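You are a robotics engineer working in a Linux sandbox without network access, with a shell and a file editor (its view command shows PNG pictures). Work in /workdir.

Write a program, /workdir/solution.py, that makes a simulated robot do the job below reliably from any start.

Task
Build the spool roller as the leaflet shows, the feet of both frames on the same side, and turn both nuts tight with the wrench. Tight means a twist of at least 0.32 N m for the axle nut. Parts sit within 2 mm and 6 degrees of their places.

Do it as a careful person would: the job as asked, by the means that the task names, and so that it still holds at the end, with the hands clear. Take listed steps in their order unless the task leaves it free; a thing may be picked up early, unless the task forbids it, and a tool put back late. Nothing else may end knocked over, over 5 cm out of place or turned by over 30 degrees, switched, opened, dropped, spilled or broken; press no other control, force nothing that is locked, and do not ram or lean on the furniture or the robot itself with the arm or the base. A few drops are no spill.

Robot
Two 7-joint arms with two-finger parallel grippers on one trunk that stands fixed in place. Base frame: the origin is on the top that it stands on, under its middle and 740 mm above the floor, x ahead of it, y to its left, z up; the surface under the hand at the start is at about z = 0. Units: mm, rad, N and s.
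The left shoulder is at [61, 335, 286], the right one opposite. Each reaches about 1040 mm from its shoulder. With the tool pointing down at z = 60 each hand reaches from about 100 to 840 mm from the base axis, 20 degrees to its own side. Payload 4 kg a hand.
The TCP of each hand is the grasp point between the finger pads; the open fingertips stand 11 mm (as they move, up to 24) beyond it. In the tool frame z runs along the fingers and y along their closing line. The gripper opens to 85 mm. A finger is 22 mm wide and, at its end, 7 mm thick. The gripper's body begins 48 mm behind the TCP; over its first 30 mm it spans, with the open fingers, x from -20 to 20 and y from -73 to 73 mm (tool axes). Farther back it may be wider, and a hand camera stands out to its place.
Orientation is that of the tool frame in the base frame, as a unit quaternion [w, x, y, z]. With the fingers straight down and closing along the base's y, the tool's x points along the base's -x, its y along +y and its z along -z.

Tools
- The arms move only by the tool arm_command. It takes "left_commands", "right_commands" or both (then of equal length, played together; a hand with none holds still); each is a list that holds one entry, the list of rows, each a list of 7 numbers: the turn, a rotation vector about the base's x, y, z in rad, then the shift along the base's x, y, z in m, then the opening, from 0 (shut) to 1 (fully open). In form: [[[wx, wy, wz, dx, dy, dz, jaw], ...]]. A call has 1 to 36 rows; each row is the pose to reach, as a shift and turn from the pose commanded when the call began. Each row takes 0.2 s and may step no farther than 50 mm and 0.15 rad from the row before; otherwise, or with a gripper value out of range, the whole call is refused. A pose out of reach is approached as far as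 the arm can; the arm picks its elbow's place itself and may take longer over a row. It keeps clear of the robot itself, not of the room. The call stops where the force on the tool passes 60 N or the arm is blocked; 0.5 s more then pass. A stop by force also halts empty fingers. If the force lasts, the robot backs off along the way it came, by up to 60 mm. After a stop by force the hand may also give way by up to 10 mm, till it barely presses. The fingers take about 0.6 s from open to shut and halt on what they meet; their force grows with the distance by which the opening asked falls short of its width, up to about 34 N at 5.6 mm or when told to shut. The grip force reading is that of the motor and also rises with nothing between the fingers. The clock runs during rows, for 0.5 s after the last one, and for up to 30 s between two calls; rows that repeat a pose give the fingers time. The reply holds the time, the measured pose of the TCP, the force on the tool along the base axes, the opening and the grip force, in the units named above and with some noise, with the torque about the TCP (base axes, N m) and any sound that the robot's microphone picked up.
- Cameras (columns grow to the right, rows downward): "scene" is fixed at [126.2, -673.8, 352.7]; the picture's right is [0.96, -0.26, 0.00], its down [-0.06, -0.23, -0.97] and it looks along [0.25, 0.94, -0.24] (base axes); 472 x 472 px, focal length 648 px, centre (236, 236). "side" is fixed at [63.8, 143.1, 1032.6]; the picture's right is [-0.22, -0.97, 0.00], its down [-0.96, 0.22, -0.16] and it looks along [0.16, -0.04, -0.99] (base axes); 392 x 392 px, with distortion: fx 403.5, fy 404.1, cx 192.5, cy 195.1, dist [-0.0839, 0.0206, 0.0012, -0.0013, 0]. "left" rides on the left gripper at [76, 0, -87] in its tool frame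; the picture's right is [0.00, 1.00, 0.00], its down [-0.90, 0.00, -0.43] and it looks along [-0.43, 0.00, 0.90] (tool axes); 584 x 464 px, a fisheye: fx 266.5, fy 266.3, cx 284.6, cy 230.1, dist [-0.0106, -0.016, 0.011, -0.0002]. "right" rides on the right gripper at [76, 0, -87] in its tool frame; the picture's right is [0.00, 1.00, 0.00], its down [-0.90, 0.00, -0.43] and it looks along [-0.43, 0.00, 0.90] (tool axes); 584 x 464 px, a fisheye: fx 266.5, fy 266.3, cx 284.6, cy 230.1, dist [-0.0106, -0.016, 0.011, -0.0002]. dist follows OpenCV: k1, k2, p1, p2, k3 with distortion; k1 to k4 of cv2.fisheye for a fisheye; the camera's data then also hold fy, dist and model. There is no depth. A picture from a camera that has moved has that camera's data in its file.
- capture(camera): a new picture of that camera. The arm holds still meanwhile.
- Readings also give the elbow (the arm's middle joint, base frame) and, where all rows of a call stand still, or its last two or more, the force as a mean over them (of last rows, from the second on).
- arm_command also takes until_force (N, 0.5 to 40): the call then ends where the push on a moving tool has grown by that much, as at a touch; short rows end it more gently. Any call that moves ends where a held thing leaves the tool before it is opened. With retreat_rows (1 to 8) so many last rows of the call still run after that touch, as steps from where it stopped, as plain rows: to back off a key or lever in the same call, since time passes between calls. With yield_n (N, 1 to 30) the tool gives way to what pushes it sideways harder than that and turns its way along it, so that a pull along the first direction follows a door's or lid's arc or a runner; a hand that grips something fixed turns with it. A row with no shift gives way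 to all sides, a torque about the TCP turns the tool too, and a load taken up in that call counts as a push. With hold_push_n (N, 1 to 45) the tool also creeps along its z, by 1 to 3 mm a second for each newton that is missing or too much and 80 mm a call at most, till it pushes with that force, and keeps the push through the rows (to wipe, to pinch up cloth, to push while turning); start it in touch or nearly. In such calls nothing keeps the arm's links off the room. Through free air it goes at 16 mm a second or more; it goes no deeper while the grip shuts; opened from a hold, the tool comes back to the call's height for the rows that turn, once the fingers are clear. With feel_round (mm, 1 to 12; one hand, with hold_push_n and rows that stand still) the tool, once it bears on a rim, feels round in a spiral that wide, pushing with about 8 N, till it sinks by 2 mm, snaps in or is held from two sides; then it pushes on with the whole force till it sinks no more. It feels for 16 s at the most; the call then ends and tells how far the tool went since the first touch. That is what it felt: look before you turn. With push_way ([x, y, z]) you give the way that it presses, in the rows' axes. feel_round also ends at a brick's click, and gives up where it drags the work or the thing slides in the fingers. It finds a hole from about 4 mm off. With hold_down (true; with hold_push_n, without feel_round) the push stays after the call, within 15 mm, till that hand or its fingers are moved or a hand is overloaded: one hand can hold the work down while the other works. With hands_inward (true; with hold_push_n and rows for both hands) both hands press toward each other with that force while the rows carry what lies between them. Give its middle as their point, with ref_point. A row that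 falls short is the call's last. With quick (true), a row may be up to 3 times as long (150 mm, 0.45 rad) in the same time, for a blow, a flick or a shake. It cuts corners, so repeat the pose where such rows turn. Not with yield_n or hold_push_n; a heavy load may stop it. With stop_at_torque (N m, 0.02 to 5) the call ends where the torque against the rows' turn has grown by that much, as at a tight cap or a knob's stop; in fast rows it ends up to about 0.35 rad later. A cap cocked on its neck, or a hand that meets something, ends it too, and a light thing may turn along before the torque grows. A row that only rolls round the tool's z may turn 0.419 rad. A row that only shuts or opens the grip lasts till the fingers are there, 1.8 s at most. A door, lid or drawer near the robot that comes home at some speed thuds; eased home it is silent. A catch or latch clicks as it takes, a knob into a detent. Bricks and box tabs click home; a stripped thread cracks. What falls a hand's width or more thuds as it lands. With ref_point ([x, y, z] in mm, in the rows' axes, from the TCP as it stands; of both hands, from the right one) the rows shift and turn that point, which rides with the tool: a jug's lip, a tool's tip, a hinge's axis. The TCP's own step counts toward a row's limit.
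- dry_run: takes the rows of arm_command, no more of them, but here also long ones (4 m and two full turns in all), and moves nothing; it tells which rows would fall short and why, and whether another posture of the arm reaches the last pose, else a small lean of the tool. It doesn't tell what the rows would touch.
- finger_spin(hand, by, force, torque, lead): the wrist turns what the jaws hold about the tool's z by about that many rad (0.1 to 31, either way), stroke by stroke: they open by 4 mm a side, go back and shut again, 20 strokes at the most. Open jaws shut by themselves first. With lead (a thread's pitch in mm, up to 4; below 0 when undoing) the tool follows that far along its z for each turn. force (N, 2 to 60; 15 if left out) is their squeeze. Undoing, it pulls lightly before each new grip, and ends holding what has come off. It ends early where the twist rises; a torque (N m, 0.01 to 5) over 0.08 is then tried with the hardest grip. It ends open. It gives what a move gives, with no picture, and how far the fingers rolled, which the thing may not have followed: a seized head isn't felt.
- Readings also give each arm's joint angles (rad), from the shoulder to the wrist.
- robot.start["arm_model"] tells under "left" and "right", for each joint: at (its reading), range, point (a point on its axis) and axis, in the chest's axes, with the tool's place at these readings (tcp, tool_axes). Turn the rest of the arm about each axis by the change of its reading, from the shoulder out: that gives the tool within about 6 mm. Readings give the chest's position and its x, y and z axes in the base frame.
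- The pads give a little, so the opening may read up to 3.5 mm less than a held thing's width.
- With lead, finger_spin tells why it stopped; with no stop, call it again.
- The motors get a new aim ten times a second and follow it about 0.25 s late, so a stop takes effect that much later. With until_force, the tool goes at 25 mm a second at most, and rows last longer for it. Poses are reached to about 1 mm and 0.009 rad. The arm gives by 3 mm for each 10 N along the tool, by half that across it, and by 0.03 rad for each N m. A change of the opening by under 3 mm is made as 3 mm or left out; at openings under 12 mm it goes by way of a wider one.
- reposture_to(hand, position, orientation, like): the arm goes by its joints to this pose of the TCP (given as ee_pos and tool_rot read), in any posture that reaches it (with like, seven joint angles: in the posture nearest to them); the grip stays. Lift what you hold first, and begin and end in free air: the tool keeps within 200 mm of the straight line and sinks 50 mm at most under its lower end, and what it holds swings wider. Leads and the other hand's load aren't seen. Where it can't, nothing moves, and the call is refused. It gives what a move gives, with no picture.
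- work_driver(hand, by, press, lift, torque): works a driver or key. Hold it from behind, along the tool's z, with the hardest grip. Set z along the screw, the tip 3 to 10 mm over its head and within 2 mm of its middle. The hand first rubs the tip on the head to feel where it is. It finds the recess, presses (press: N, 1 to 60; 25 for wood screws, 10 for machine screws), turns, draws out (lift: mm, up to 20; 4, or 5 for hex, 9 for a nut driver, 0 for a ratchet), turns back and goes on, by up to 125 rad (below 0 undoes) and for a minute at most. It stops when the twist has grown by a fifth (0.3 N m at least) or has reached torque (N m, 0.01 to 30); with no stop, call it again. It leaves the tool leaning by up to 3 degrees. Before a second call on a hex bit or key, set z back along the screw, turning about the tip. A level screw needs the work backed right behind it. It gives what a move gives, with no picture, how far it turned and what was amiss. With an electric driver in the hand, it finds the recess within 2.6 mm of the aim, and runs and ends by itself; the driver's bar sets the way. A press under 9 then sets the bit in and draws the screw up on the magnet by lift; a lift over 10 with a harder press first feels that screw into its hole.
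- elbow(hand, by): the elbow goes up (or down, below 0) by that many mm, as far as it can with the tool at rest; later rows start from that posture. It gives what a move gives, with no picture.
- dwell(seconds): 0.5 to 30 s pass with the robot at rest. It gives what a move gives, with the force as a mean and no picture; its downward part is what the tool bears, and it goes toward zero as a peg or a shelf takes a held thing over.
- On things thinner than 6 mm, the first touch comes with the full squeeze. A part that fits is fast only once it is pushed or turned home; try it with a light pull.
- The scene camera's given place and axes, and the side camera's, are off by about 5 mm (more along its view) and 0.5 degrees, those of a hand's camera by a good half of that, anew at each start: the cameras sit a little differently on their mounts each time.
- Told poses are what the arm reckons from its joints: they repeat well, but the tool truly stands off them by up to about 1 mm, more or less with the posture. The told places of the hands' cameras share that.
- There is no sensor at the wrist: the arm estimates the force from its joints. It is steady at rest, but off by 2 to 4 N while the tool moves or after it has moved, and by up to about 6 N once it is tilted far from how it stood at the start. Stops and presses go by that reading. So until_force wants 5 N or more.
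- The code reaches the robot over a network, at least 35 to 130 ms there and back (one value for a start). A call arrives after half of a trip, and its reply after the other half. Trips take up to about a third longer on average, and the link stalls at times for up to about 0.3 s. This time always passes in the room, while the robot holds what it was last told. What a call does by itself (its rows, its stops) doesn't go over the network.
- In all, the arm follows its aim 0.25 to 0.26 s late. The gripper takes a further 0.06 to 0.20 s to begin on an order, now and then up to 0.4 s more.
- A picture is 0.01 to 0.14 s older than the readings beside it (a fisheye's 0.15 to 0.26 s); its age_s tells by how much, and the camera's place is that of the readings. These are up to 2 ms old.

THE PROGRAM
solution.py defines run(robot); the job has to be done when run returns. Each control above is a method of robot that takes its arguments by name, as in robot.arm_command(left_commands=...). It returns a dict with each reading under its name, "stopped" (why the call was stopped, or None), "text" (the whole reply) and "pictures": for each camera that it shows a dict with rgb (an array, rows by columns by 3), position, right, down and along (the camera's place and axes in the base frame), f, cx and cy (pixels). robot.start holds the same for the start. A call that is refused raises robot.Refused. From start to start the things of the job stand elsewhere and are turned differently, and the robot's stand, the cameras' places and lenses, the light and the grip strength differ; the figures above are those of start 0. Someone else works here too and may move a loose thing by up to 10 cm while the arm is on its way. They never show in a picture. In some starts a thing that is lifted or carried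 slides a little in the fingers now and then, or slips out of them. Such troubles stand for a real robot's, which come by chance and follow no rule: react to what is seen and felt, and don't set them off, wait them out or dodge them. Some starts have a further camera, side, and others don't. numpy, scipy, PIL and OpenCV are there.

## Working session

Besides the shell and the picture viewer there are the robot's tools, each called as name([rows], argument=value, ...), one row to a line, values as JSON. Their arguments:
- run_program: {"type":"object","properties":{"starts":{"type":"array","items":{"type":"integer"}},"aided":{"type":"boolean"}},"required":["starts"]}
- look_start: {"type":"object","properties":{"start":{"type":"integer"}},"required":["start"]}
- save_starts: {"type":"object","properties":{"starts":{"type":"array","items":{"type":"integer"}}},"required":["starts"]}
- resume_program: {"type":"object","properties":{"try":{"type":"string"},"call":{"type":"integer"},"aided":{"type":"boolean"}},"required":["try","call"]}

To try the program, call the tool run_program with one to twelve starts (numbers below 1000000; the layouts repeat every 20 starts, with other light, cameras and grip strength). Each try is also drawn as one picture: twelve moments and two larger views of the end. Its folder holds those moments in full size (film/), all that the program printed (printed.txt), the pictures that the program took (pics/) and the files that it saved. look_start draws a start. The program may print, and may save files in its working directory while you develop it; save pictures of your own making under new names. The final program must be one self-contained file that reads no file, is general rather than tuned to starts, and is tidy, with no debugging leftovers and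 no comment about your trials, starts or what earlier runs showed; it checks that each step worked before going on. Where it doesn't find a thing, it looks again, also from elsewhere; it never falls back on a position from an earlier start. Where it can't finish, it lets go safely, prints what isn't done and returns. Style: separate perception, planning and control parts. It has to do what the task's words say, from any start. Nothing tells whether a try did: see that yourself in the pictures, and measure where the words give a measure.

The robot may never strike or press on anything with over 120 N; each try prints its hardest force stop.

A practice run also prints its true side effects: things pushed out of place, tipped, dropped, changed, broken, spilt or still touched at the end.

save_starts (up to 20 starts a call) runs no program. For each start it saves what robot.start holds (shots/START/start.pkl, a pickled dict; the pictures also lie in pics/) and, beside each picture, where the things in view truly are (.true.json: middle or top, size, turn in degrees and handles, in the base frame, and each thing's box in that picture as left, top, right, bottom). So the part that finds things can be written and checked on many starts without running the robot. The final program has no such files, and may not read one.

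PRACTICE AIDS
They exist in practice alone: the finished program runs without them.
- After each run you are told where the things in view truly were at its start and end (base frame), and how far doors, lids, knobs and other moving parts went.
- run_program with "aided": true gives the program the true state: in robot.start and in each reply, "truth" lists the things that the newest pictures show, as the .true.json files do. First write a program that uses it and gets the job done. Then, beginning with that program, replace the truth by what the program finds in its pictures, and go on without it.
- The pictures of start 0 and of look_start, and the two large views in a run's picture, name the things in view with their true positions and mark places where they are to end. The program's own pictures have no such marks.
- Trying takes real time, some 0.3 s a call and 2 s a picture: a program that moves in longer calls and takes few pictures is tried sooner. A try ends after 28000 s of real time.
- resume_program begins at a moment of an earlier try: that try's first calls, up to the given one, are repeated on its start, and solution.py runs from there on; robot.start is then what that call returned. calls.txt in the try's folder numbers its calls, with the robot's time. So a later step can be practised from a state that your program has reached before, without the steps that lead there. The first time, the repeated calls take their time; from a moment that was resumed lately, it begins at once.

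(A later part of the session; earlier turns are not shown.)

View /tmp/a.png

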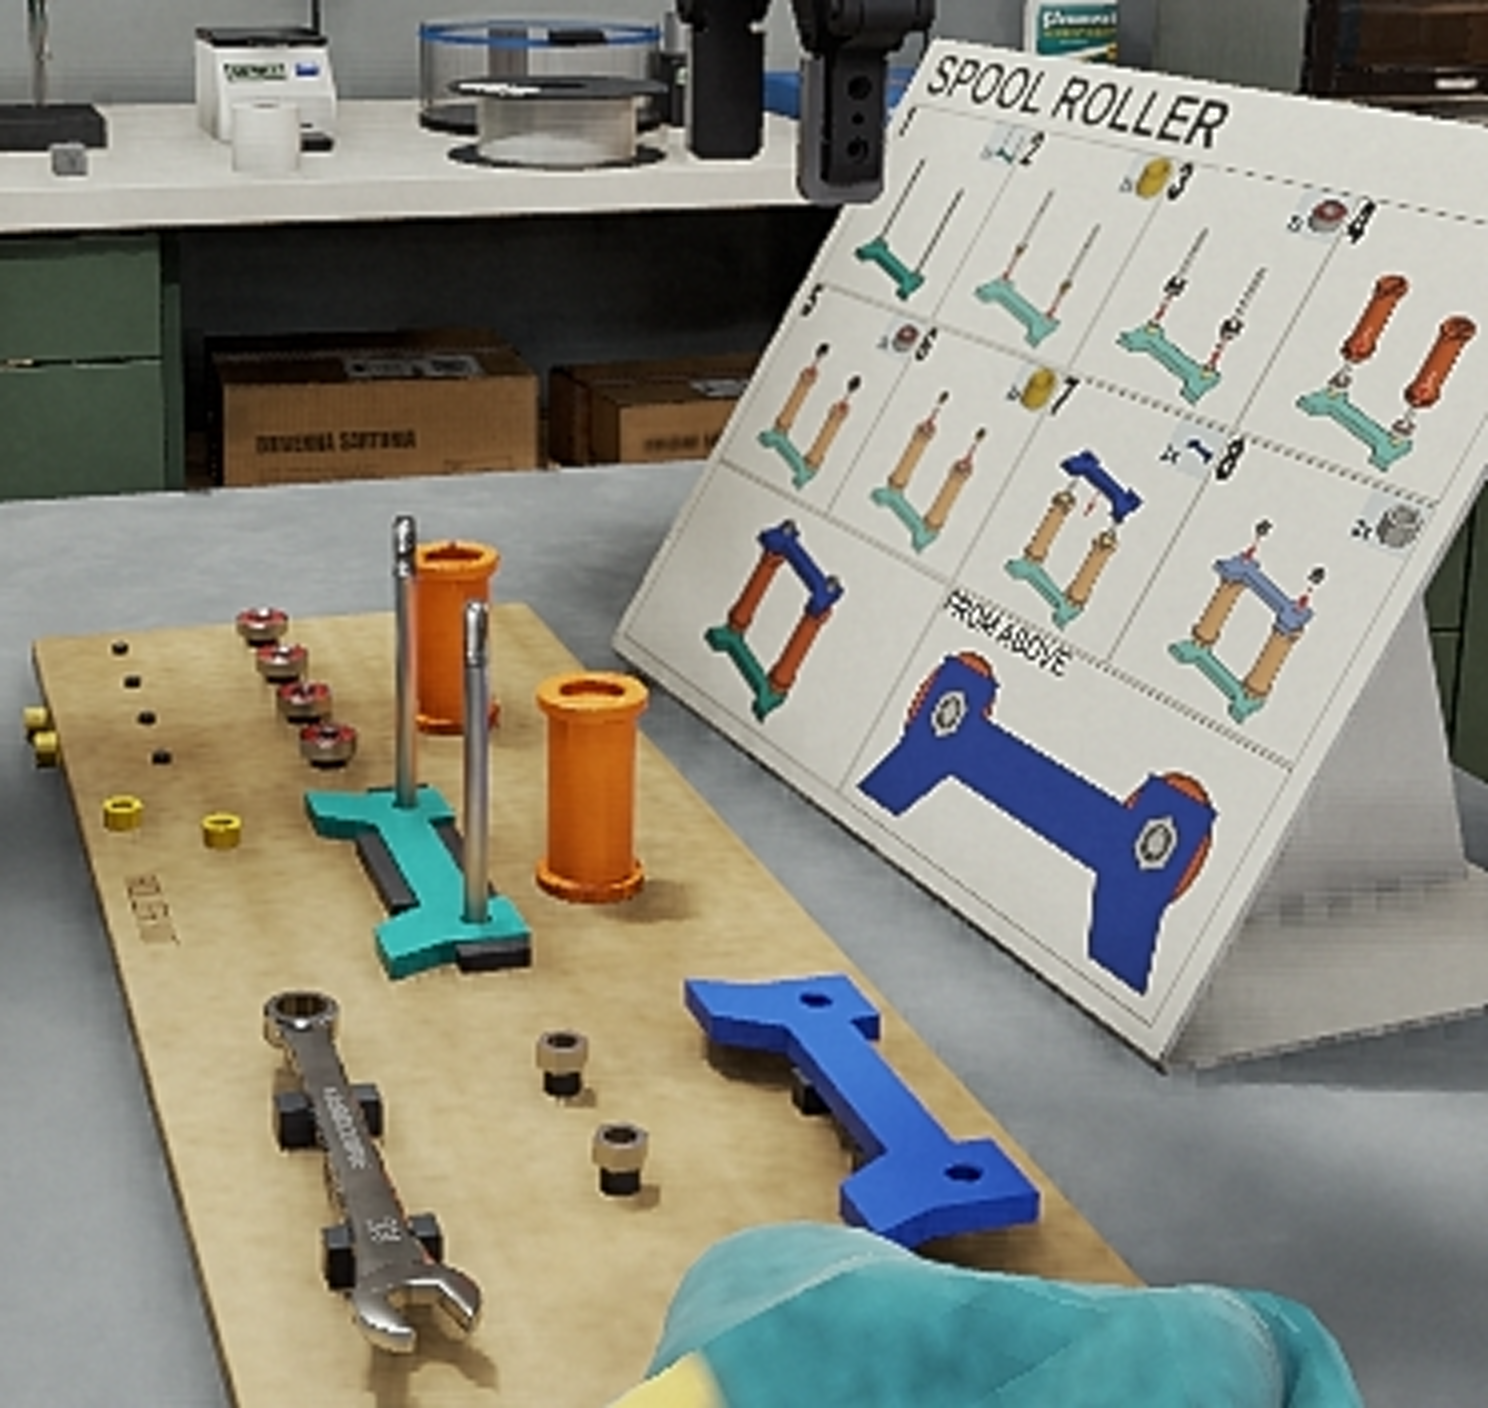

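View /tmp/m_scene0.png

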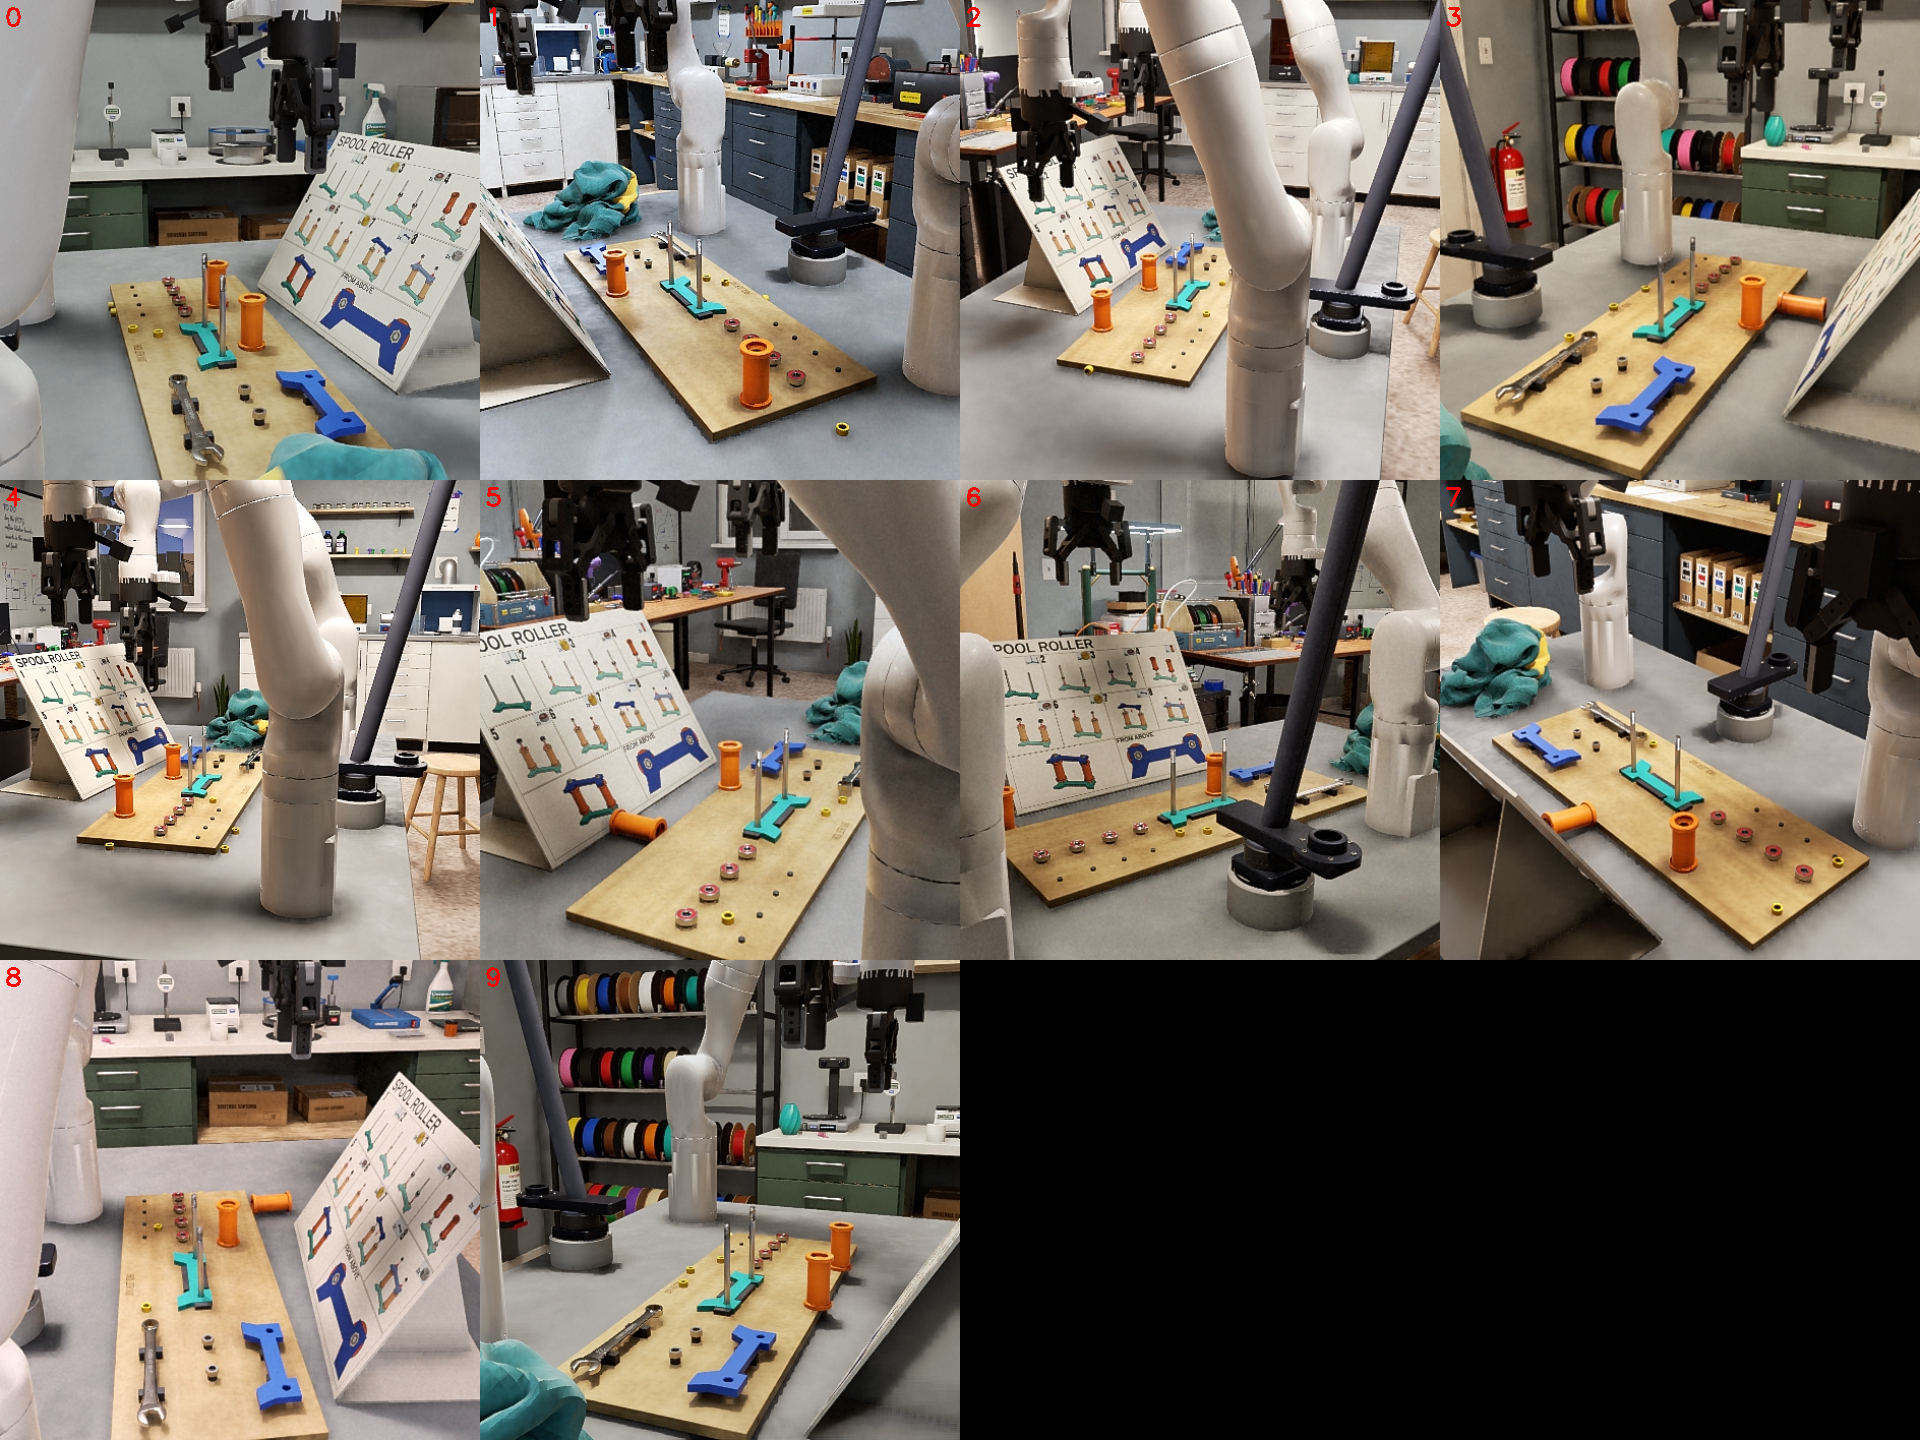

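```bash
cd /workdir; cat > summ.py <<'E'
import json,glob,pickle,sys
for s in range(20):
    th={}
    for f in glob.glob(f'shots/{s}/pics/*.true.json'):
        d=json.load(open(f))
        for t in d['things']:
            th[(t['name'],tuple(t.get('centre',[0])))]=t
    st=pickle.load(open(f'shots/{s}/start.pkl','rb'))
    af=[t for k,t in th.items() if k[0]=='axle frame'][0]
    bx,by=af['centre'][0]+9,af['centre'][1]
    print('==',s, 'board',bx,by,af['yaw'], 'L',st['left_ee_pos'],'R', st['right_ee_pos'])
    line=''
    for k in sorted(th):
        t=th[k]
        if 'size' not in t: print('   ',t); continue
        c=t['centre']; r=(c[0]-bx,c[1]-by,c[2])
        if k[0] in('axle frame','roller kit board'):continue
        if k[0]=='axle nut' and r in((0,-205,25),(0,-150,25)):continue
        if k[0]=='skate bearing' and r in[(-15,y,23) for y in(118,168,218,268)]:continue
        if k[0]=='side frame' and r==(66,-200,28) and t['yaw']==-90:continue
        if k[0]=='spanner' and r==(-68,-195,28) and t['yaw']==-90:continue
        line+=f" {k[0].split()[-1][:4]}({r[0]:.0f},{r[1]:.0f},{r[2]:.0f} y{t['yaw']:.0f} t{t['tilt']})"
    print('  ',line)
E
python3 summ.py
```

```text
== 0 board 305.0 110.0 -90.0 L [405.5, 477.9, 341.4] R [376.2, -0.7, 272.0]
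    spac(-115,209,6 y89 t90) spac(-114,179,6 y90 t90) spac(-96,76,18 y121 t0) spac(-65,51,18 y140 t0) roll(41,152,48 y-43 t0) roll(48,-14,48 y-175 t0)
== 1 board 255.0 10.0 -90.0 L [353.1, 128.3, 370.0] R [432.9, -156.7, 329.0]
    spac(-116,43,6 y89 t90) spac(-81,-21,18 y-19 t0) spac(-63,-52,18 y154 t0) spac(-17,349,4 y-46 t0) roll(43,274,48 y-46 t0) roll(82,-74,48 y-14 t0) leaf(249,-81,133 y-92 t0)
== 2 board 305.0 -90.0 -90.0 L [431.6, 158.8, 276.5] R [423.1, -178.8, 358.8]
    spac(-117,72,4 y135 t0) spac(-68,75,18 y179 t0) spac(-55,-77,18 y110 t0) spac(51,305,6 y0 t90) roll(78,-16,48 y142 t0) roll(87,179,48 y-61 t0) leaf(244,-95,133 y-95 t0)
== 3 board 255.0 60.0 -90.0 L [385.9, 438.9, 360.6] R [376.2, 1.0, 322.0]
    spac(-104,-3,18 y41 t0) spac(-103,-114,18 y-70 t0) spac(-97,82,18 y-43 t0) roll(97,35,48 y59 t0) roll(146,123,17 y91 t90) leaf(284,63,133 y-88 t0)
== 4 board 305.0 -90.0 -90.0 L [434.2, 151.3, 342.9] R [437.2, -144.0, 262.6]
    spac(-119,279,4 y-127 t0) spac(-118,198,4 y-19 t0) spac(-53,90,18 y68 t0) spac(53,307,4 y-31 t0) roll(66,-54,48 y125 t0) roll(74,191,48 y-126 t0) leaf(258,-121,133 y-98 t0)
== 5 board 305.0 10.0 -90.0 L [388.2, 247.0, 319.8] R [367.8, -78.8, 364.4]
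    spac(-130,-108,4 y-114 t180) spac(-74,-88,18 y-167 t0) spac(-64,-38,18 y-2 t0) spac(-50,247,18 y-79 t0) roll(97,-74,48 y-175 t0) roll(144,108,17 y-91 t90) leaf(278,15,133 y-91 t0)
== 6 board 255.0 -90.0 -90.0 L [459.7, -17.1, 372.6] R [495.9, -541.2, 275.4]
    {'name': 'teal t-shirt', 'centre': [242.0, -583.0, 44.0], 'corners': [[390.0, -648.0, 7.0], [343.0, -499.0, 2.0], [167.0, -520.0, 61.0], [171.0, -674.0, 3.0]], 'top_z': 144.0, 'own_corners': [[250.0, -677.0, 3.0], [223.0, -573.0, 2.0], [371.0, -664.0, 12.0], [183.0, -652.0, 1.0]], 'lies_open': 0.12, 'neck': [275.0, -473.0, 5.0], 'box': [-8, 6, 107, 168]}
    spac(-105,-78,18 y-178 t0) spac(-83,-8,18 y147 t0) spac(-72,39,18 y23 t0) spac(-55,76,18 y-23 t0) roll(51,-73,48 y17 t0) roll(133,265,34 y28 t0) leaf(281,21,133 y-88 t0)
== 7 board 255.0 60.0 -90.0 L [404.1, 479.2, 366.7] R [374.4, 39.3, 352.7]
    spac(-87,-132,18 y92 t0) spac(-79,-100,18 y128 t0) spac(-66,281,18 y157 t0) spac(54,285,18 y-71 t0) roll(80,153,48 y-66 t0) roll(143,-10,23 y124 t81) leaf(272,15,133 y-90 t0)
== 8 board 255.0 60.0 -90.0 L [426.4, 476.9, 358.0] R [373.7, 45.3, 351.2]
    spac(-73,-63,18 y-99 t0) spac(-53,160,18 y50 t0) spac(-37,308,4 y-11 t0) spac(29,309,4 y128 t0) roll(55,104,48 y66 t0) roll(146,230,17 y94 t90) leaf(249,-49,133 y-96 t0)
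== 9 board 305.0 -90.0 -90.0 L [451.8, 82.2, 288.7] R [410.8, -204.7, 343.2]
    spac(-120,294,6 y110 t90) spac(-99,62,18 y-133 t0) spac(-85,5,18 y-20 t0) spac(-74,124,18 y124 t0) roll(104,162,48 y-112 t0) roll(105,2,48 y-61 t0) leaf(274,-76,133 y-97 t0)
== 10 board 305.0 -40.0 -90.0 L [432.9, 155.0, 319.7] R [418.9, -190.1, 337.1]
    spac(-120,171,4 y-136 t180) spac(-119,217,4 y95 t0) spac(-78,37,18 y179 t0) spac(-23,319,7 y-146 t90) roll(88,37,48 y-84 t0) roll(167,224,18 y-98 t90) leaf(252,-18,133 y-93 t0)
== 11 board 549.0 -54.0 0.0 L [364.6, 91.3, 338.8] R [426.1, -173.4, 353.8]
    nut(141,9,25 y0 t0) nut(196,9,25 y0 t0) spac(-316,-2,4 y-155 t0) spac(-316,103,4 y141 t0) spac(43,-51,18 y-75 t0) spac(88,-11,18 y31 t0) roll(-132,155,18 y0 t90) roll(78,77,48 y-137 t0) leaf(33,286,133 y0 t0) fram(191,75,28 y0 t0) bear(-277,-6,23 y0 t0) bear(-227,-6,23 y0 t0) bear(-177,-6,23 y0 t0) bear(-127,-6,23 y0 t0)
== 12 board 305.0 60.0 -90.0 L [346.0, 303.2, 351.5] R [375.3, 24.4, 320.7]
    spac(-104,182,18 y-19 t0) spac(-80,101,18 y-148 t0) spac(-57,22,18 y41 t0) spac(-51,292,18 y12 t0) roll(74,221,48 y-73 t0) roll(98,-1,48 y-175 t0) leaf(236,-51,133 y-89 t0)
== 13 board 255.0 -40.0 -90.0 L [433.6, 152.8, 353.7] R [500.5, -210.8, 300.4]
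    spac(-100,103,18 y168 t0) spac(-54,76,18 y-101 t0) spac(-36,-146,18 y96 t0) spac(20,280,18 y150 t0) roll(83,39,48 y-18 t0) roll(88,-26,48 y120 t0) leaf(281,-79,133 y-90 t0)
== 14 board 305.0 -90.0 -90.0 L [417.6, 193.0, 316.3] R [478.8, -258.0, 327.4]
    spac(-95,-59,18 y-105 t0) spac(-79,50,18 y87 t0) spac(-61,-16,18 y-4 t0) spac(105,298,18 y-167 t0) roll(80,243,48 y-38 t0) roll(94,89,48 y169 t0) leaf(263,95,133 y-89 t0)
== 15 board 549.0 -54.0 0.0 L [437.7, 140.7, 307.1] R [494.9, -225.2, 270.8]
    nut(141,9,25 y0 t0) spac(-290,55,18 y60 t0) spac(-49,-105,6 y0 t90) spac(-30,-47,18 y50 t0) spac(66,-63,18 y165 t0) roll(-131,81,48 y128 t0) roll(-38,77,48 y-107 t0) leaf(-109,262,133 y-5 t0) fram(191,75,28 y0 t0) bear(-277,-6,23 y0 t0) bear(-227,-6,23 y0 t0) bear(-177,-6,23 y0 t0) bear(-127,-6,23 y0 t0) span(186,-59,28 y0 t2)
== 16 board 255.0 -40.0 -90.0 L [449.0, 99.7, 266.4] R [396.9, -232.0, 372.3]
    spac(-135,270,4 y-111 t180) spac(-78,-38,18 y117 t0) spac(-74,-89,18 y-127 t0) spac(-74,3,18 y-156 t0) roll(53,-30,48 y-170 t0) roll(101,140,48 y165 t0) leaf(257,38,133 y-86 t0)
== 17 board 305.0 10.0 -90.0 L [501.9, 376.4, 274.6] R [369.6, -69.7, 361.2]
    spac(-105,-44,18 y39 t0) spac(-99,105,18 y168 t0) spac(-75,270,18 y-90 t0) spac(-58,19,18 y-17 t0) roll(63,-87,48 y-3 t0) roll(97,98,48 y37 t0) leaf(245,73,133 y-93 t0)
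== 18 board 305.0 10.0 -90.0 L [464.8, 420.5, 357.1] R [375.4, -25.8, 360.6]
    spac(-71,114,18 y-158 t0) spac(-67,160,18 y-47 t0) spac(-49,196,18 y90 t0) spac(-46,310,4 y173 t0) roll(36,180,48 y-125 t0) roll(96,39,48 y-122 t0) leaf(278,-16,133 y-86 t0)
== 19 board 305.0 10.0 -90.0 L [476.1, 425.7, 359.0] R [374.5, -35.7, 359.0]
    spac(-120,239,4 y171 t0) spac(-115,89,6 y-90 t90) spac(-99,-16,18 y40 t0) spac(-46,124,18 y87 t0) roll(103,181,48 y175 t0) roll(106,83,48 y0 t0) leaf(249,-3,133 y-89 t0)
```

View /tmp/m_scene1.png

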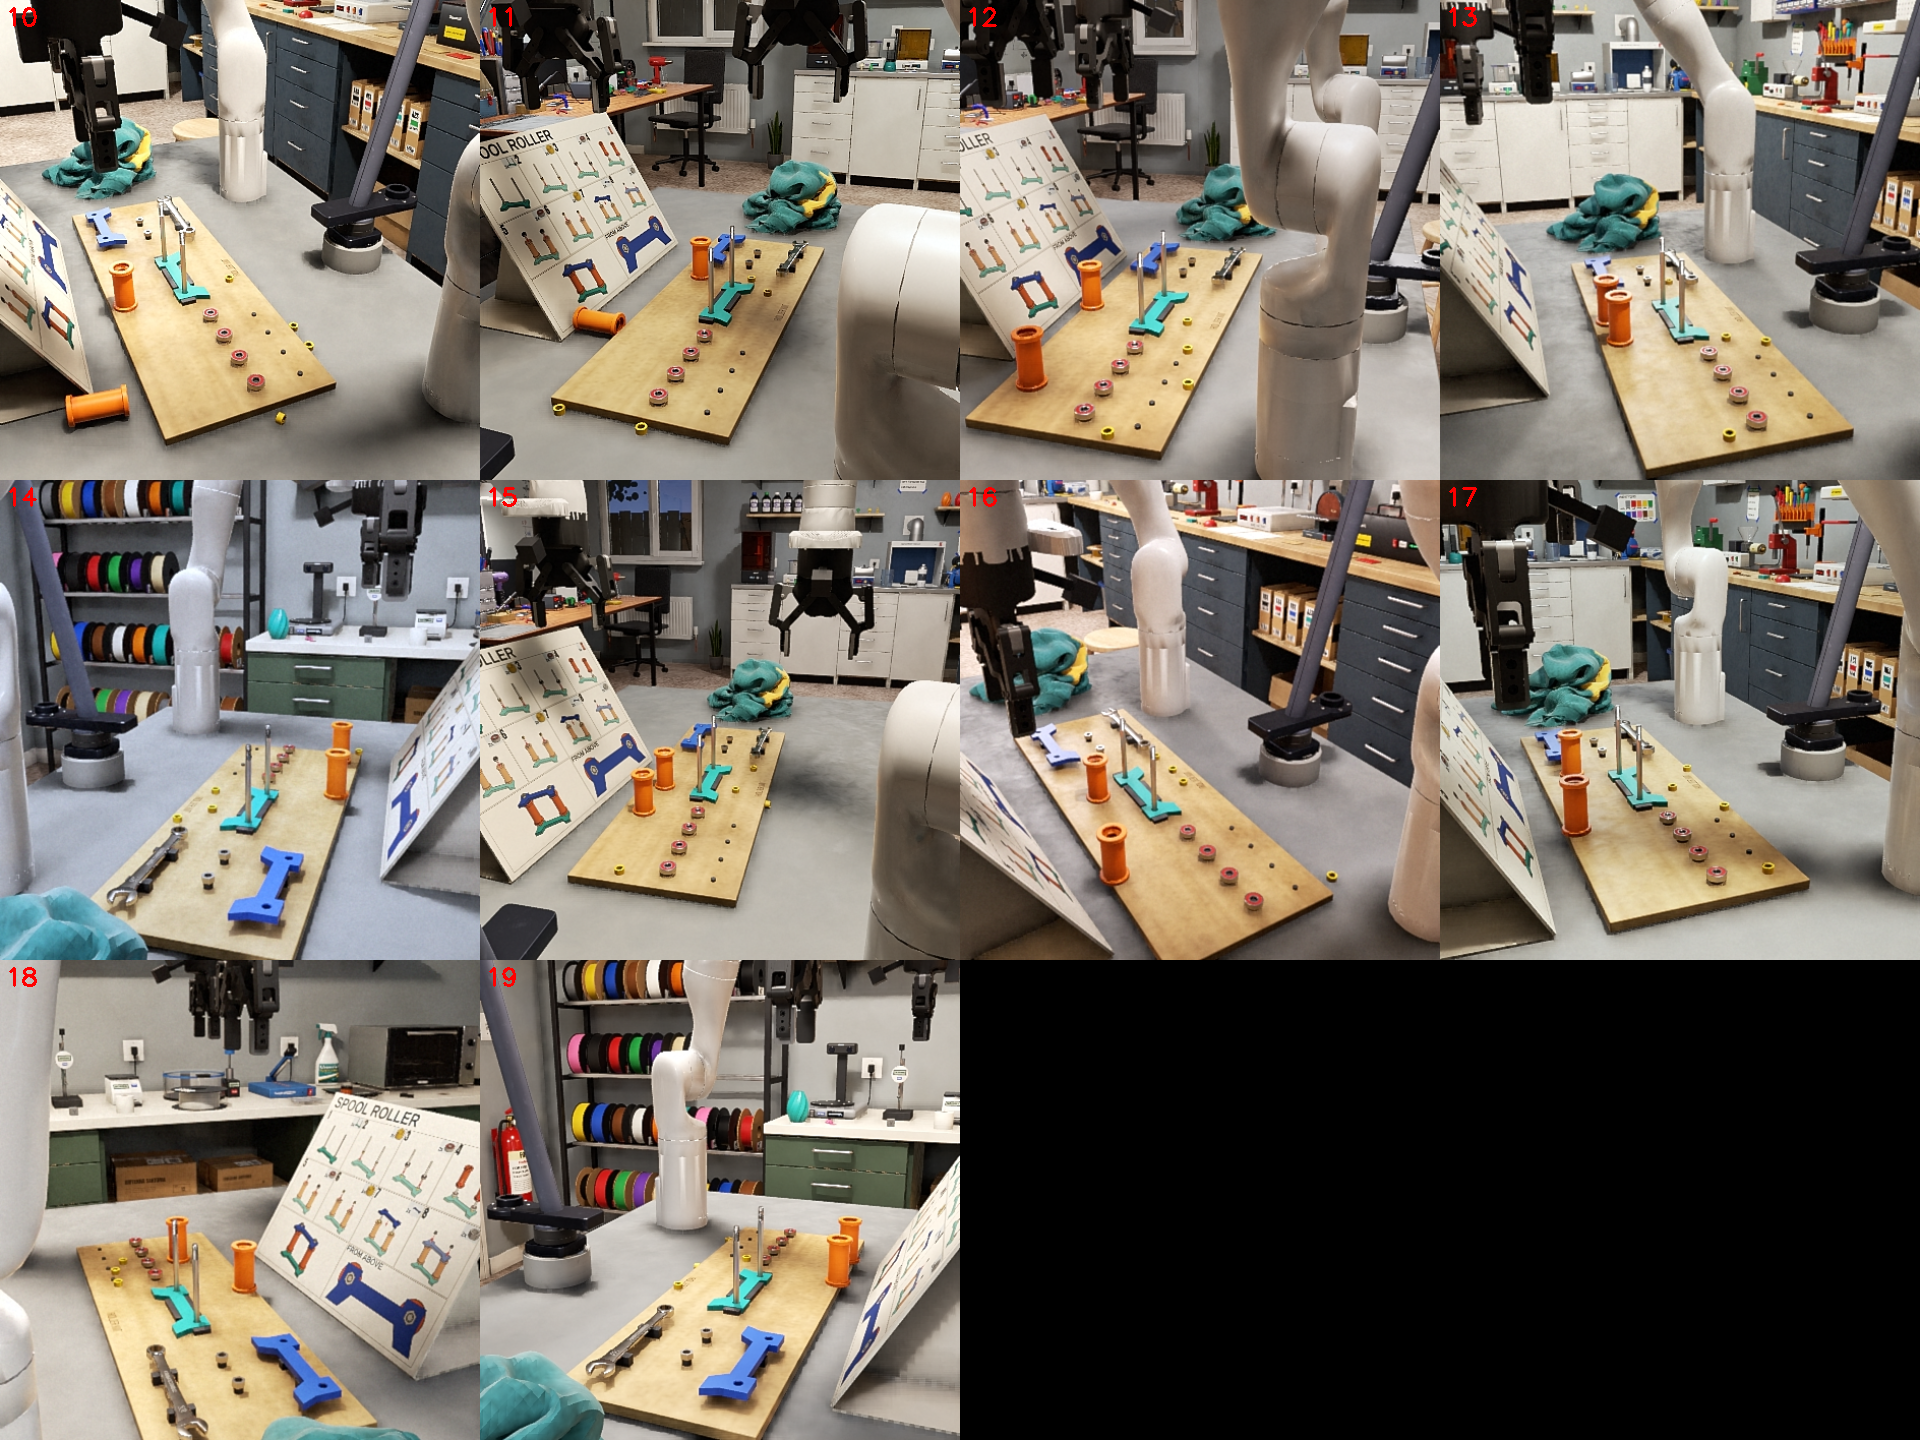

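```bash
mkdir -p /workdir/dev; cd /workdir; cat > solution.py <<'E'
import numpy as np, time, pickle, os
from scipy.spatial.transform import Rotation as Rot
def q2R(q): return Rot.from_quat([q[1],q[2],q[3],q[0]]).as_matrix()
DOWN=np.diag([-1.,1,-1])
def Rz(a): return Rot.from_rotvec([0,0,a]).as_matrix()
def Ry(a): return Rot.from_rotvec([0,a,0]).as_matrix()
def run(robot):
    S={'r':robot.start}
    print(os.getcwd(), [a for a in dir(robot) if not a.startswith('_')])
    def pose(h): return np.array(S['r'][h+'_ee_pos']),q2R(S['r'][h+'_tool_rot'])
    def move(h,p,R,jaw=1.0,**k):
        p0,R0=pose(h); d=np.array(p,float)-p0; w=Rot.from_matrix(R@R0.T).as_rotvec()
        n=int(max(1,np.ceil(np.linalg.norm(d)/40),np.ceil(np.linalg.norm(w)/0.14)))
        rows=[list(w*i/n)+list(d*i/n/1000)+[jaw] for i in range(1,n+1)]
        t=time.time()
        S['r']=r=robot.arm_command(**{h+'_commands':[rows]},**k)
        p1,R1=pose(h)
        print(h,n,'t',r['t'],'err',np.round(p1-p,2),np.round(Rot.from_matrix(R1@R.T).as_rotvec(),4),r['stopped'],list(r.get('pictures',{})),r[h+'_wrist_force'],r[h+'_gripper_width'],r[h+'_finger_force'],'real',round(time.time()-t,2))
        return r
    def cap(c):
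        t=time.time(); r=robot.capture(camera=c); S['r']=r; print('cap',c,r['t'],round(time.time()-t,2),list(r['pictures'])); return r
    r=move('right',[330,110,200],DOWN); print(r['text']); print([k for k in r])
    r=move('right',[330,110,200],DOWN)
    r=cap('right'); print(r['text']); print(r.get('truth'))
    move('right',[310,110,160],DOWN); cap('right')
    move('right',[310,-70,160],DOWN)
    move('right',[320,-70,65],DOWN); cap('right')
    move('right',[265,-30,65],DOWN); cap('right')
    move('right',[265,-140,65],DOWN); cap('right')
    move('right',[385,-90,70],DOWN); cap('right')
    move('right',[385,-90,200],DOWN,0.3); cap('right')
    move('right',[385,-90,200],DOWN,0.0); move('right',[385,-90,200],DOWN,0.0); cap('right')
    move('right',[300,-200,200],DOWN,1.0)
    move('left',[300,300,200],DOWN); cap('left')
    move('left',[225,300,70],DOWN); cap('left')
    move('left',[300,300,70],DOWN); move('left',[300,300,140],DOWN); move('left',[360,262,125],DOWN); cap('left')
    move('left',[360,262,260],DOWN)
    move('left',[330,100,260],Ry(-0.9)@DOWN); cap('left')
E
```

```text
(no output)
```

run_program(starts=[0], aided=true)

```text
start 0: the program crashed; ended at 3 s after 3 calls; force stops 0; side effects: none; picture: runs/002_start0/film.png
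truly, at the start (base frame, mm): axle spacer middle [191.0, 289.0, 6.0], turned 90.0 degrees; axle spacer middle [209.0, 186.0, 18.0], turned 121.0 degrees; skate bearing middle [290.0, 378.0, 23.0], turned -90.0 degrees; skate bearing middle [290.0, 328.0, 23.0], turned -90.0 degrees; flanged roller middle [346.0, 262.0, 48.0], turned -43.0 degrees; axle spacer middle [190.0, 319.0, 6.0], turned 89.0 degrees; axle spacer middle [240.0, 161.0, 18.0], turned 140.0 degrees; skate bearing middle [290.0, 278.0, 23.0], turned -90.0 degrees; skate bearing middle [290.0, 228.0, 23.0], turned -90.0 degrees; flanged roller middle [353.0, 96.0, 48.0], turned -175.0 degrees; side frame middle [371.0, -90.0, 28.0], turned -90.0 degrees; axle nut middle [305.0, -40.0, 25.0], turned -90.0 degrees; axle nut middle [305.0, -95.0, 25.0], turned -90.0 degrees; axle frame middle [296.0, 110.0, 70.0], turned -90.0 degrees; roller kit board middle [305.0, 110.0, 13.0], turned -90.0 degrees; spanner middle [237.0, -85.0, 28.0], turned -90.0 degrees
truly, at the end (base frame, mm): axle spacer middle [191.0, 289.0, 6.0], turned 90.0 degrees; axle spacer middle [209.0, 186.0, 18.0], turned 121.0 degrees; skate bearing middle [290.0, 378.0, 23.0], turned -90.0 degrees; skate bearing middle [290.0, 328.0, 23.0], turned -90.0 degrees; flanged roller middle [346.0, 262.0, 48.0], turned -43.0 degrees; axle spacer middle [190.0, 319.0, 6.0], turned 89.0 degrees; axle spacer middle [240.0, 161.0, 18.0], turned 140.0 degrees; skate bearing middle [290.0, 278.0, 23.0], turned -90.0 degrees; skate bearing middle [290.0, 228.0, 23.0], turned -90.0 degrees; flanged roller middle [353.0, 96.0, 48.0], turned -175.0 degrees; side frame middle [371.0, -90.0, 28.0], turned -90.0 degrees; axle nut middle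 [305.0, -40.0, 25.0], turned -90.0 degrees; axle nut middle [305.0, -95.0, 25.0], turned -90.0 degrees; axle frame middle [296.0, 110.0, 70.0], turned -90.0 degrees; roller kit board middle [305.0, 110.0, 13.0], turned -90.0 degrees; roller leaflet middle [558.0, 167.0, 133.0], turned -84.0 degrees
/workdir/runs/002_start0 ['Refused', 'start']
right 4 t 1.6 err [-0.6  1.  -0.4] [0. 0. 0.] None [] [-0.5, 0.3, -1.9] 85.3 0.1 real 1.68
t: 1.6
left_ee_pos: [405.4, 478.0, 341.4]
left_tool_rot: [-0.001, -0.001, 1.0, 0.0]
left_wrist_force: [0.0, -0.3, -0.3]
left_wrist_torque: [0.04, 0.0, 0.0]
left_gripper_width: 85.3
left_finger_force: 0.1
left_joint angles: [0.115, 0.168, 0.632, 1.592, -0.099, 1.417, -2.616]
left_elbow: [134.1, 328.0, 699.9]
right_ee_pos: [329.4, 111.0, 199.6]
right_tool_rot: [0.0, 0.0, 1.0, 0.0]
right_wrist_force: [-0.5, 0.3, -1.9]
right_wrist_torque: [-0.05, 0.14, -0.02]
right_gripper_width: 85.3
right_finger_force: 0.1
right_joint angles: [0.986, 0.581, -0.056, 1.414, 0.033, 1.148, 2.094]
right_elbow: [192.1, -141.0, 637.9]
right joints allow a turn about the tool's z of: [5.934, -1.745]
chest position: [-0.0, 0.1, 285.7]
chest axes: [[1.0, 0.0, 0.0], [0.0, 1.0, 0.0], [0.0, 0.0, 1.0]]
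['stopped', 'text', 't', 'left_ee_pos', 'left_tool_rot', 'left_wrist_force', 'left_wrist_torque', 'left_gripper_width', 'left_finger_force', 'left_joint angles', 'left_elbow', 'right_ee_pos', 'right_tool_rot', 'right_wrist_force', 'right_wrist_torque', 'right_gripper_width', 'right_finger_force', 'right_joint angles', 'right_elbow', "right joints allow a turn about the tool's z of", 'chest position', 'chest axes', 'truth', 'pictures']
right 1 t 2.4 err [ 0.4 -0.6  0.8] [0. 0. 0.] None [] [-0.3, 0.5, -1.4] 85.3 0.1 real 0.83
Traceback (most recent call last):
  File "solution.py", line 24, in run
    r=cap('right'); print(r['text']); print(r.get('truth'))
  File "solution.py", line 21, in cap
    t=time.time(); r=robot.capture(camera=c); S['r']=r; print('cap',c,r['t'],round(time.time()-t,2),list(r['pictures'])); return r
                                                                      ~^^^^^
KeyError: 't'
```

```bash
cd /workdir; sed -i "s/S\['r'\]=r; print('cap',c,r\['t'\],/print('cap',c,r['text'],list(r),/" solution.py; ls -R runs | head -40; cat runs/002_start0/calls.txt
```

```text
runs:
002_start0

runs/002_start0:
calls.txt
film
film.png
pics
printed.txt
solution.py

runs/002_start0/film:
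00_0s.png
01_0s.png
02_0s.png
03_0s.png
04_0s.png
05_0s.png
06_3s.png
07_3s.png
08_3s.png
09_3s.png
10_3s.png
11_3s.png

runs/002_start0/pics:
000_left.json
000_left.png
000_right.json
000_right.png
000_scene.json
000_scene.png
000_side.json
000_side.png
003_right.json
003_right.png
1 1.6 s arm_command
2 2.4 s arm_command
3 2.5 s capture
```

run_program(starts=[0])

```text
start 0: the program ran to its end; ended at 30 s after 31 calls; force stops 0; side effects: none; picture: runs/003_start0/film.png
truly, at the start (base frame, mm): axle spacer middle [191.0, 289.0, 6.0], turned 90.0 degrees; axle spacer middle [209.0, 186.0, 18.0], turned 121.0 degrees; skate bearing middle [290.0, 378.0, 23.0], turned -90.0 degrees; skate bearing middle [290.0, 328.0, 23.0], turned -90.0 degrees; flanged roller middle [346.0, 262.0, 48.0], turned -43.0 degrees; axle spacer middle [190.0, 319.0, 6.0], turned 89.0 degrees; axle spacer middle [240.0, 161.0, 18.0], turned 140.0 degrees; skate bearing middle [290.0, 278.0, 23.0], turned -90.0 degrees; skate bearing middle [290.0, 228.0, 23.0], turned -90.0 degrees; flanged roller middle [353.0, 96.0, 48.0], turned -175.0 degrees; side frame middle [371.0, -90.0, 28.0], turned -90.0 degrees; axle nut middle [305.0, -40.0, 25.0], turned -90.0 degrees; axle nut middle [305.0, -95.0, 25.0], turned -90.0 degrees; axle frame middle [296.0, 110.0, 70.0], turned -90.0 degrees; roller kit board middle [305.0, 110.0, 13.0], turned -90.0 degrees; spanner middle [237.0, -85.0, 28.0], turned -90.0 degrees
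truly, at the end (base frame, mm): axle spacer middle [191.0, 289.0, 6.0], turned 90.0 degrees; axle spacer middle [209.0, 186.0, 18.0], turned 121.0 degrees; skate bearing middle [290.0, 378.0, 23.0], turned -90.0 degrees; skate bearing middle [290.0, 328.0, 23.0], turned -90.0 degrees; flanged roller middle [346.0, 262.0, 48.0], turned -43.0 degrees; axle spacer middle [190.0, 319.0, 6.0], turned 89.0 degrees; axle spacer middle [240.0, 161.0, 18.0], turned 140.0 degrees; skate bearing middle [290.0, 278.0, 23.0], turned -90.0 degrees; skate bearing middle [290.0, 228.0, 23.0], turned -90.0 degrees; flanged roller middle [353.0, 96.0, 48.0], turned -175.0 degrees; side frame middle [371.0, -90.0, 28.0], turned -90.0 degrees; axle nut middle [305.0, -40.0, 25.0], turned -90.0 degrees; axle nut middle [305.0, -95.0, 25.0], turned -90.0 degrees; spanner middle [237.0, -85.0, 28.0], turned -90.0 degrees; axle frame middle [296.0, 110.0, 70.0], turned -90.0 degrees; teal t-shirt middle [292.0, -383.0, 44.0], its own corners (two of the hem, then the upper outer ends) [[301.0, -477.0, 3.0], [273.0, -373.0, 2.0], [421.0, -464.0, 12.0], [233.0, -452.0, 1.0]], the middle of its top edge [325.0, -273.0, 5.0], 12% lying open
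'] 1.1 ['right']
taken
None
right 2 t 3.5 err [ 0.3  0.2 -0.3] [0. 0. 0.] None [] [0.3, 0.1, -0.4] 85.3 0.1 real 1.28
cap right taken ['stopped', 'text', 'taken', 'pictures'] 1.07 ['right']
right 5 t 5.3 err [-0.5 -1.2 -0.3] [0.002 0.    0.   ] None [] [-0.8, -0.3, -1.7] 85.3 0.1 real 2.12
right 3 t 6.5 err [ 0.3  0.5 -0.1] [-0.002  0.002  0.   ] None [] [-0.9, 0.5, -0.6] 85.3 0.2 real 1.62
cap right taken ['stopped', 'text', 'taken', 'pictures'] 1.21 ['right']
right 2 t 7.8 err [0.  0.5 0.3] [-0.002 -0.004 -0.002] None [] [-0.2, -0.8, -2.4] 85.3 0.1 real 1.19
cap right taken ['stopped', 'text', 'taken', 'pictures'] 0.98 ['right']
right 3 t 9.3 err [-0.1 -0.4  0.1] [0.002 0.    0.   ] None [] [-1.2, 0.2, -1.2] 85.3 0.1 real 1.43
cap right taken ['stopped', 'text', 'taken', 'pictures'] 0.98 ['right']
right 4 t 10.8 err [0.1 0.4 0.1] [ 0.     0.004 -0.002] None [] [-0.2, -0.3, -0.4] 85.3 0.1 real 1.67
cap right taken ['stopped', 'text', 'taken', 'pictures'] 1.46 ['right']
right 4 t 12.3 err [-0.5 -0.7  0.1] [ 0.002 -0.002  0.002] None [] [0.5, 0.3, -2.0] 26.0 0.0 real 1.66
cap right taken ['stopped', 'text', 'taken', 'pictures'] 1.14 ['right']
right 1 t 13.8 err [0.2 0.3 0. ] [0. 0. 0.] None [] [0.5, -0.4, -2.2] 0.0 27.3 real 1.58
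right 1 t 14.6 err [0.2 0.3 0.1] [0. 0. 0.] None [] [0.5, -0.6, -2.1] 0.0 26.7 real 1.08
cap right taken ['stopped', 'text', 'taken', 'pictures'] 0.98 ['right']
right 4 t 16.1 err [-0.9 -0.9 -0.1] [ 0.004 -0.002  0.   ] None [] [-0.4, 0.3, -1.0] 85.3 0.0 real 1.73
left 7 t 19.9 err [-0.7 -0.1 -0.3] [0.002 0.    0.002] None [] [-1.0, 2.2, 1.3] 85.3 0.1 real 4.47
cap left taken ['stopped', 'text', 'taken', 'pictures'] 0.84 ['left']
left 4 t 21.8 err [34.   0.1 57.9] [0.    0.004 0.002] None [] [-0.6, 0.9, 0.1] 85.3 0.0 real 1.95
cap left taken ['stopped', 'text', 'taken', 'pictures'] 0.94 ['left']
left 2 t 23.1 err [ 0.1  0.1 -0.4] [ 0.     0.    -0.008] None [] [-0.4, 0.6, -0.7] 85.3 0.0 real 1.42
left 2 t 24.1 err [ 0.3 -0.7  0.3] [-0.002 -0.004  0.002] None [] [-0.3, 1.3, -0.9] 85.3 0.0 real 1.15
left 2 t 25.1 err [0.  0.3 0. ] [0.004 0.002 0.002] None [] [-1.6, 1.0, -0.8] 85.3 0.1 real 0.95
cap left taken ['stopped', 'text', 'taken', 'pictures'] 0.93 ['left']
left 4 t 26.6 err [-0.9  0.   0.1] [0.004 0.    0.002] None [] [-2.2, 1.7, -0.4] 85.3 0.0 real 1.71
left 7 t 29.6 err [ 0.1  0.2 -0.1] [-0.0019 -0.0023 -0.0053] None [] [-2.4, 3.9, -0.5] 85.3 0.0 real 3.5
cap left taken ['stopped', 'text', 'taken', 'pictures'] 1.52 ['left']
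```

```bash
cd /workdir; ls runs/003_start0/pics/*.png; cat > dev/mont.py <<'E'
import sys,cv2,numpy as np
# usage: mont.py out cols scale crop(x0,y0,x1,y1 or -) files...
out,cols,sc,crop=sys.argv[1],int(sys.argv[2]),float(sys.argv[3]),sys.argv[4]
ims=[]
for f in sys.argv[5:]:
    im=cv2.imread(f)
    if crop!='-':
        a=[int(v) for v in crop.split(',')]; im=im[a[1]:a[3],a[0]:a[2]]
    im=cv2.resize(im,None,fx=sc,fy=sc,interpolation=cv2.INTER_CUBIC if sc>=1 else cv2.INTER_AREA)
    cv2.putText(im,f.split('/')[-1][:-4],(5,18),0,0.55,(0,0,255),2)
    ims.append(im)
h=max(i.shape[0] for i in ims);w=max(i.shape[1] for i in ims)
ims=[cv2.copyMakeBorder(i,0,h-i.shape[0],0,w-i.shape[1],0) for i in ims]
while len(ims)%cols: ims.append(ims[0]*0)
cv2.imwrite(out,np.vstack([np.hstack(ims[i:i+cols]) for i in range(0,len(ims),cols)]))
E
cd runs/003_start0/pics; python3 /workdir/dev/mont.py /tmp/a.png 2 1.5 - $(ls *_right.png | sed -n 3,6p);  python3 /workdir/dev/mont.py /tmp/b.png 3 1.1 - $(ls *_right.png | sed -n 7,9p) $(ls *_left.png | sed -n 3,5p)
```

```text
runs/003_start0/pics/000_left.png
runs/003_start0/pics/000_right.png
runs/003_start0/pics/000_scene.png
runs/003_start0/pics/000_side.png
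runs/003_start0/pics/003_right.png
runs/003_start0/pics/005_right.png
runs/003_start0/pics/009_right.png
runs/003_start0/pics/011_right.png
runs/003_start0/pics/013_right.png
runs/003_start0/pics/016_right.png
runs/003_start0/pics/018_right.png
runs/003_start0/pics/021_right.png
runs/003_start0/pics/025_left.png
runs/003_start0/pics/028_left.png
runs/003_start0/pics/032_left.png
runs/003_start0/pics/036_left.png
```

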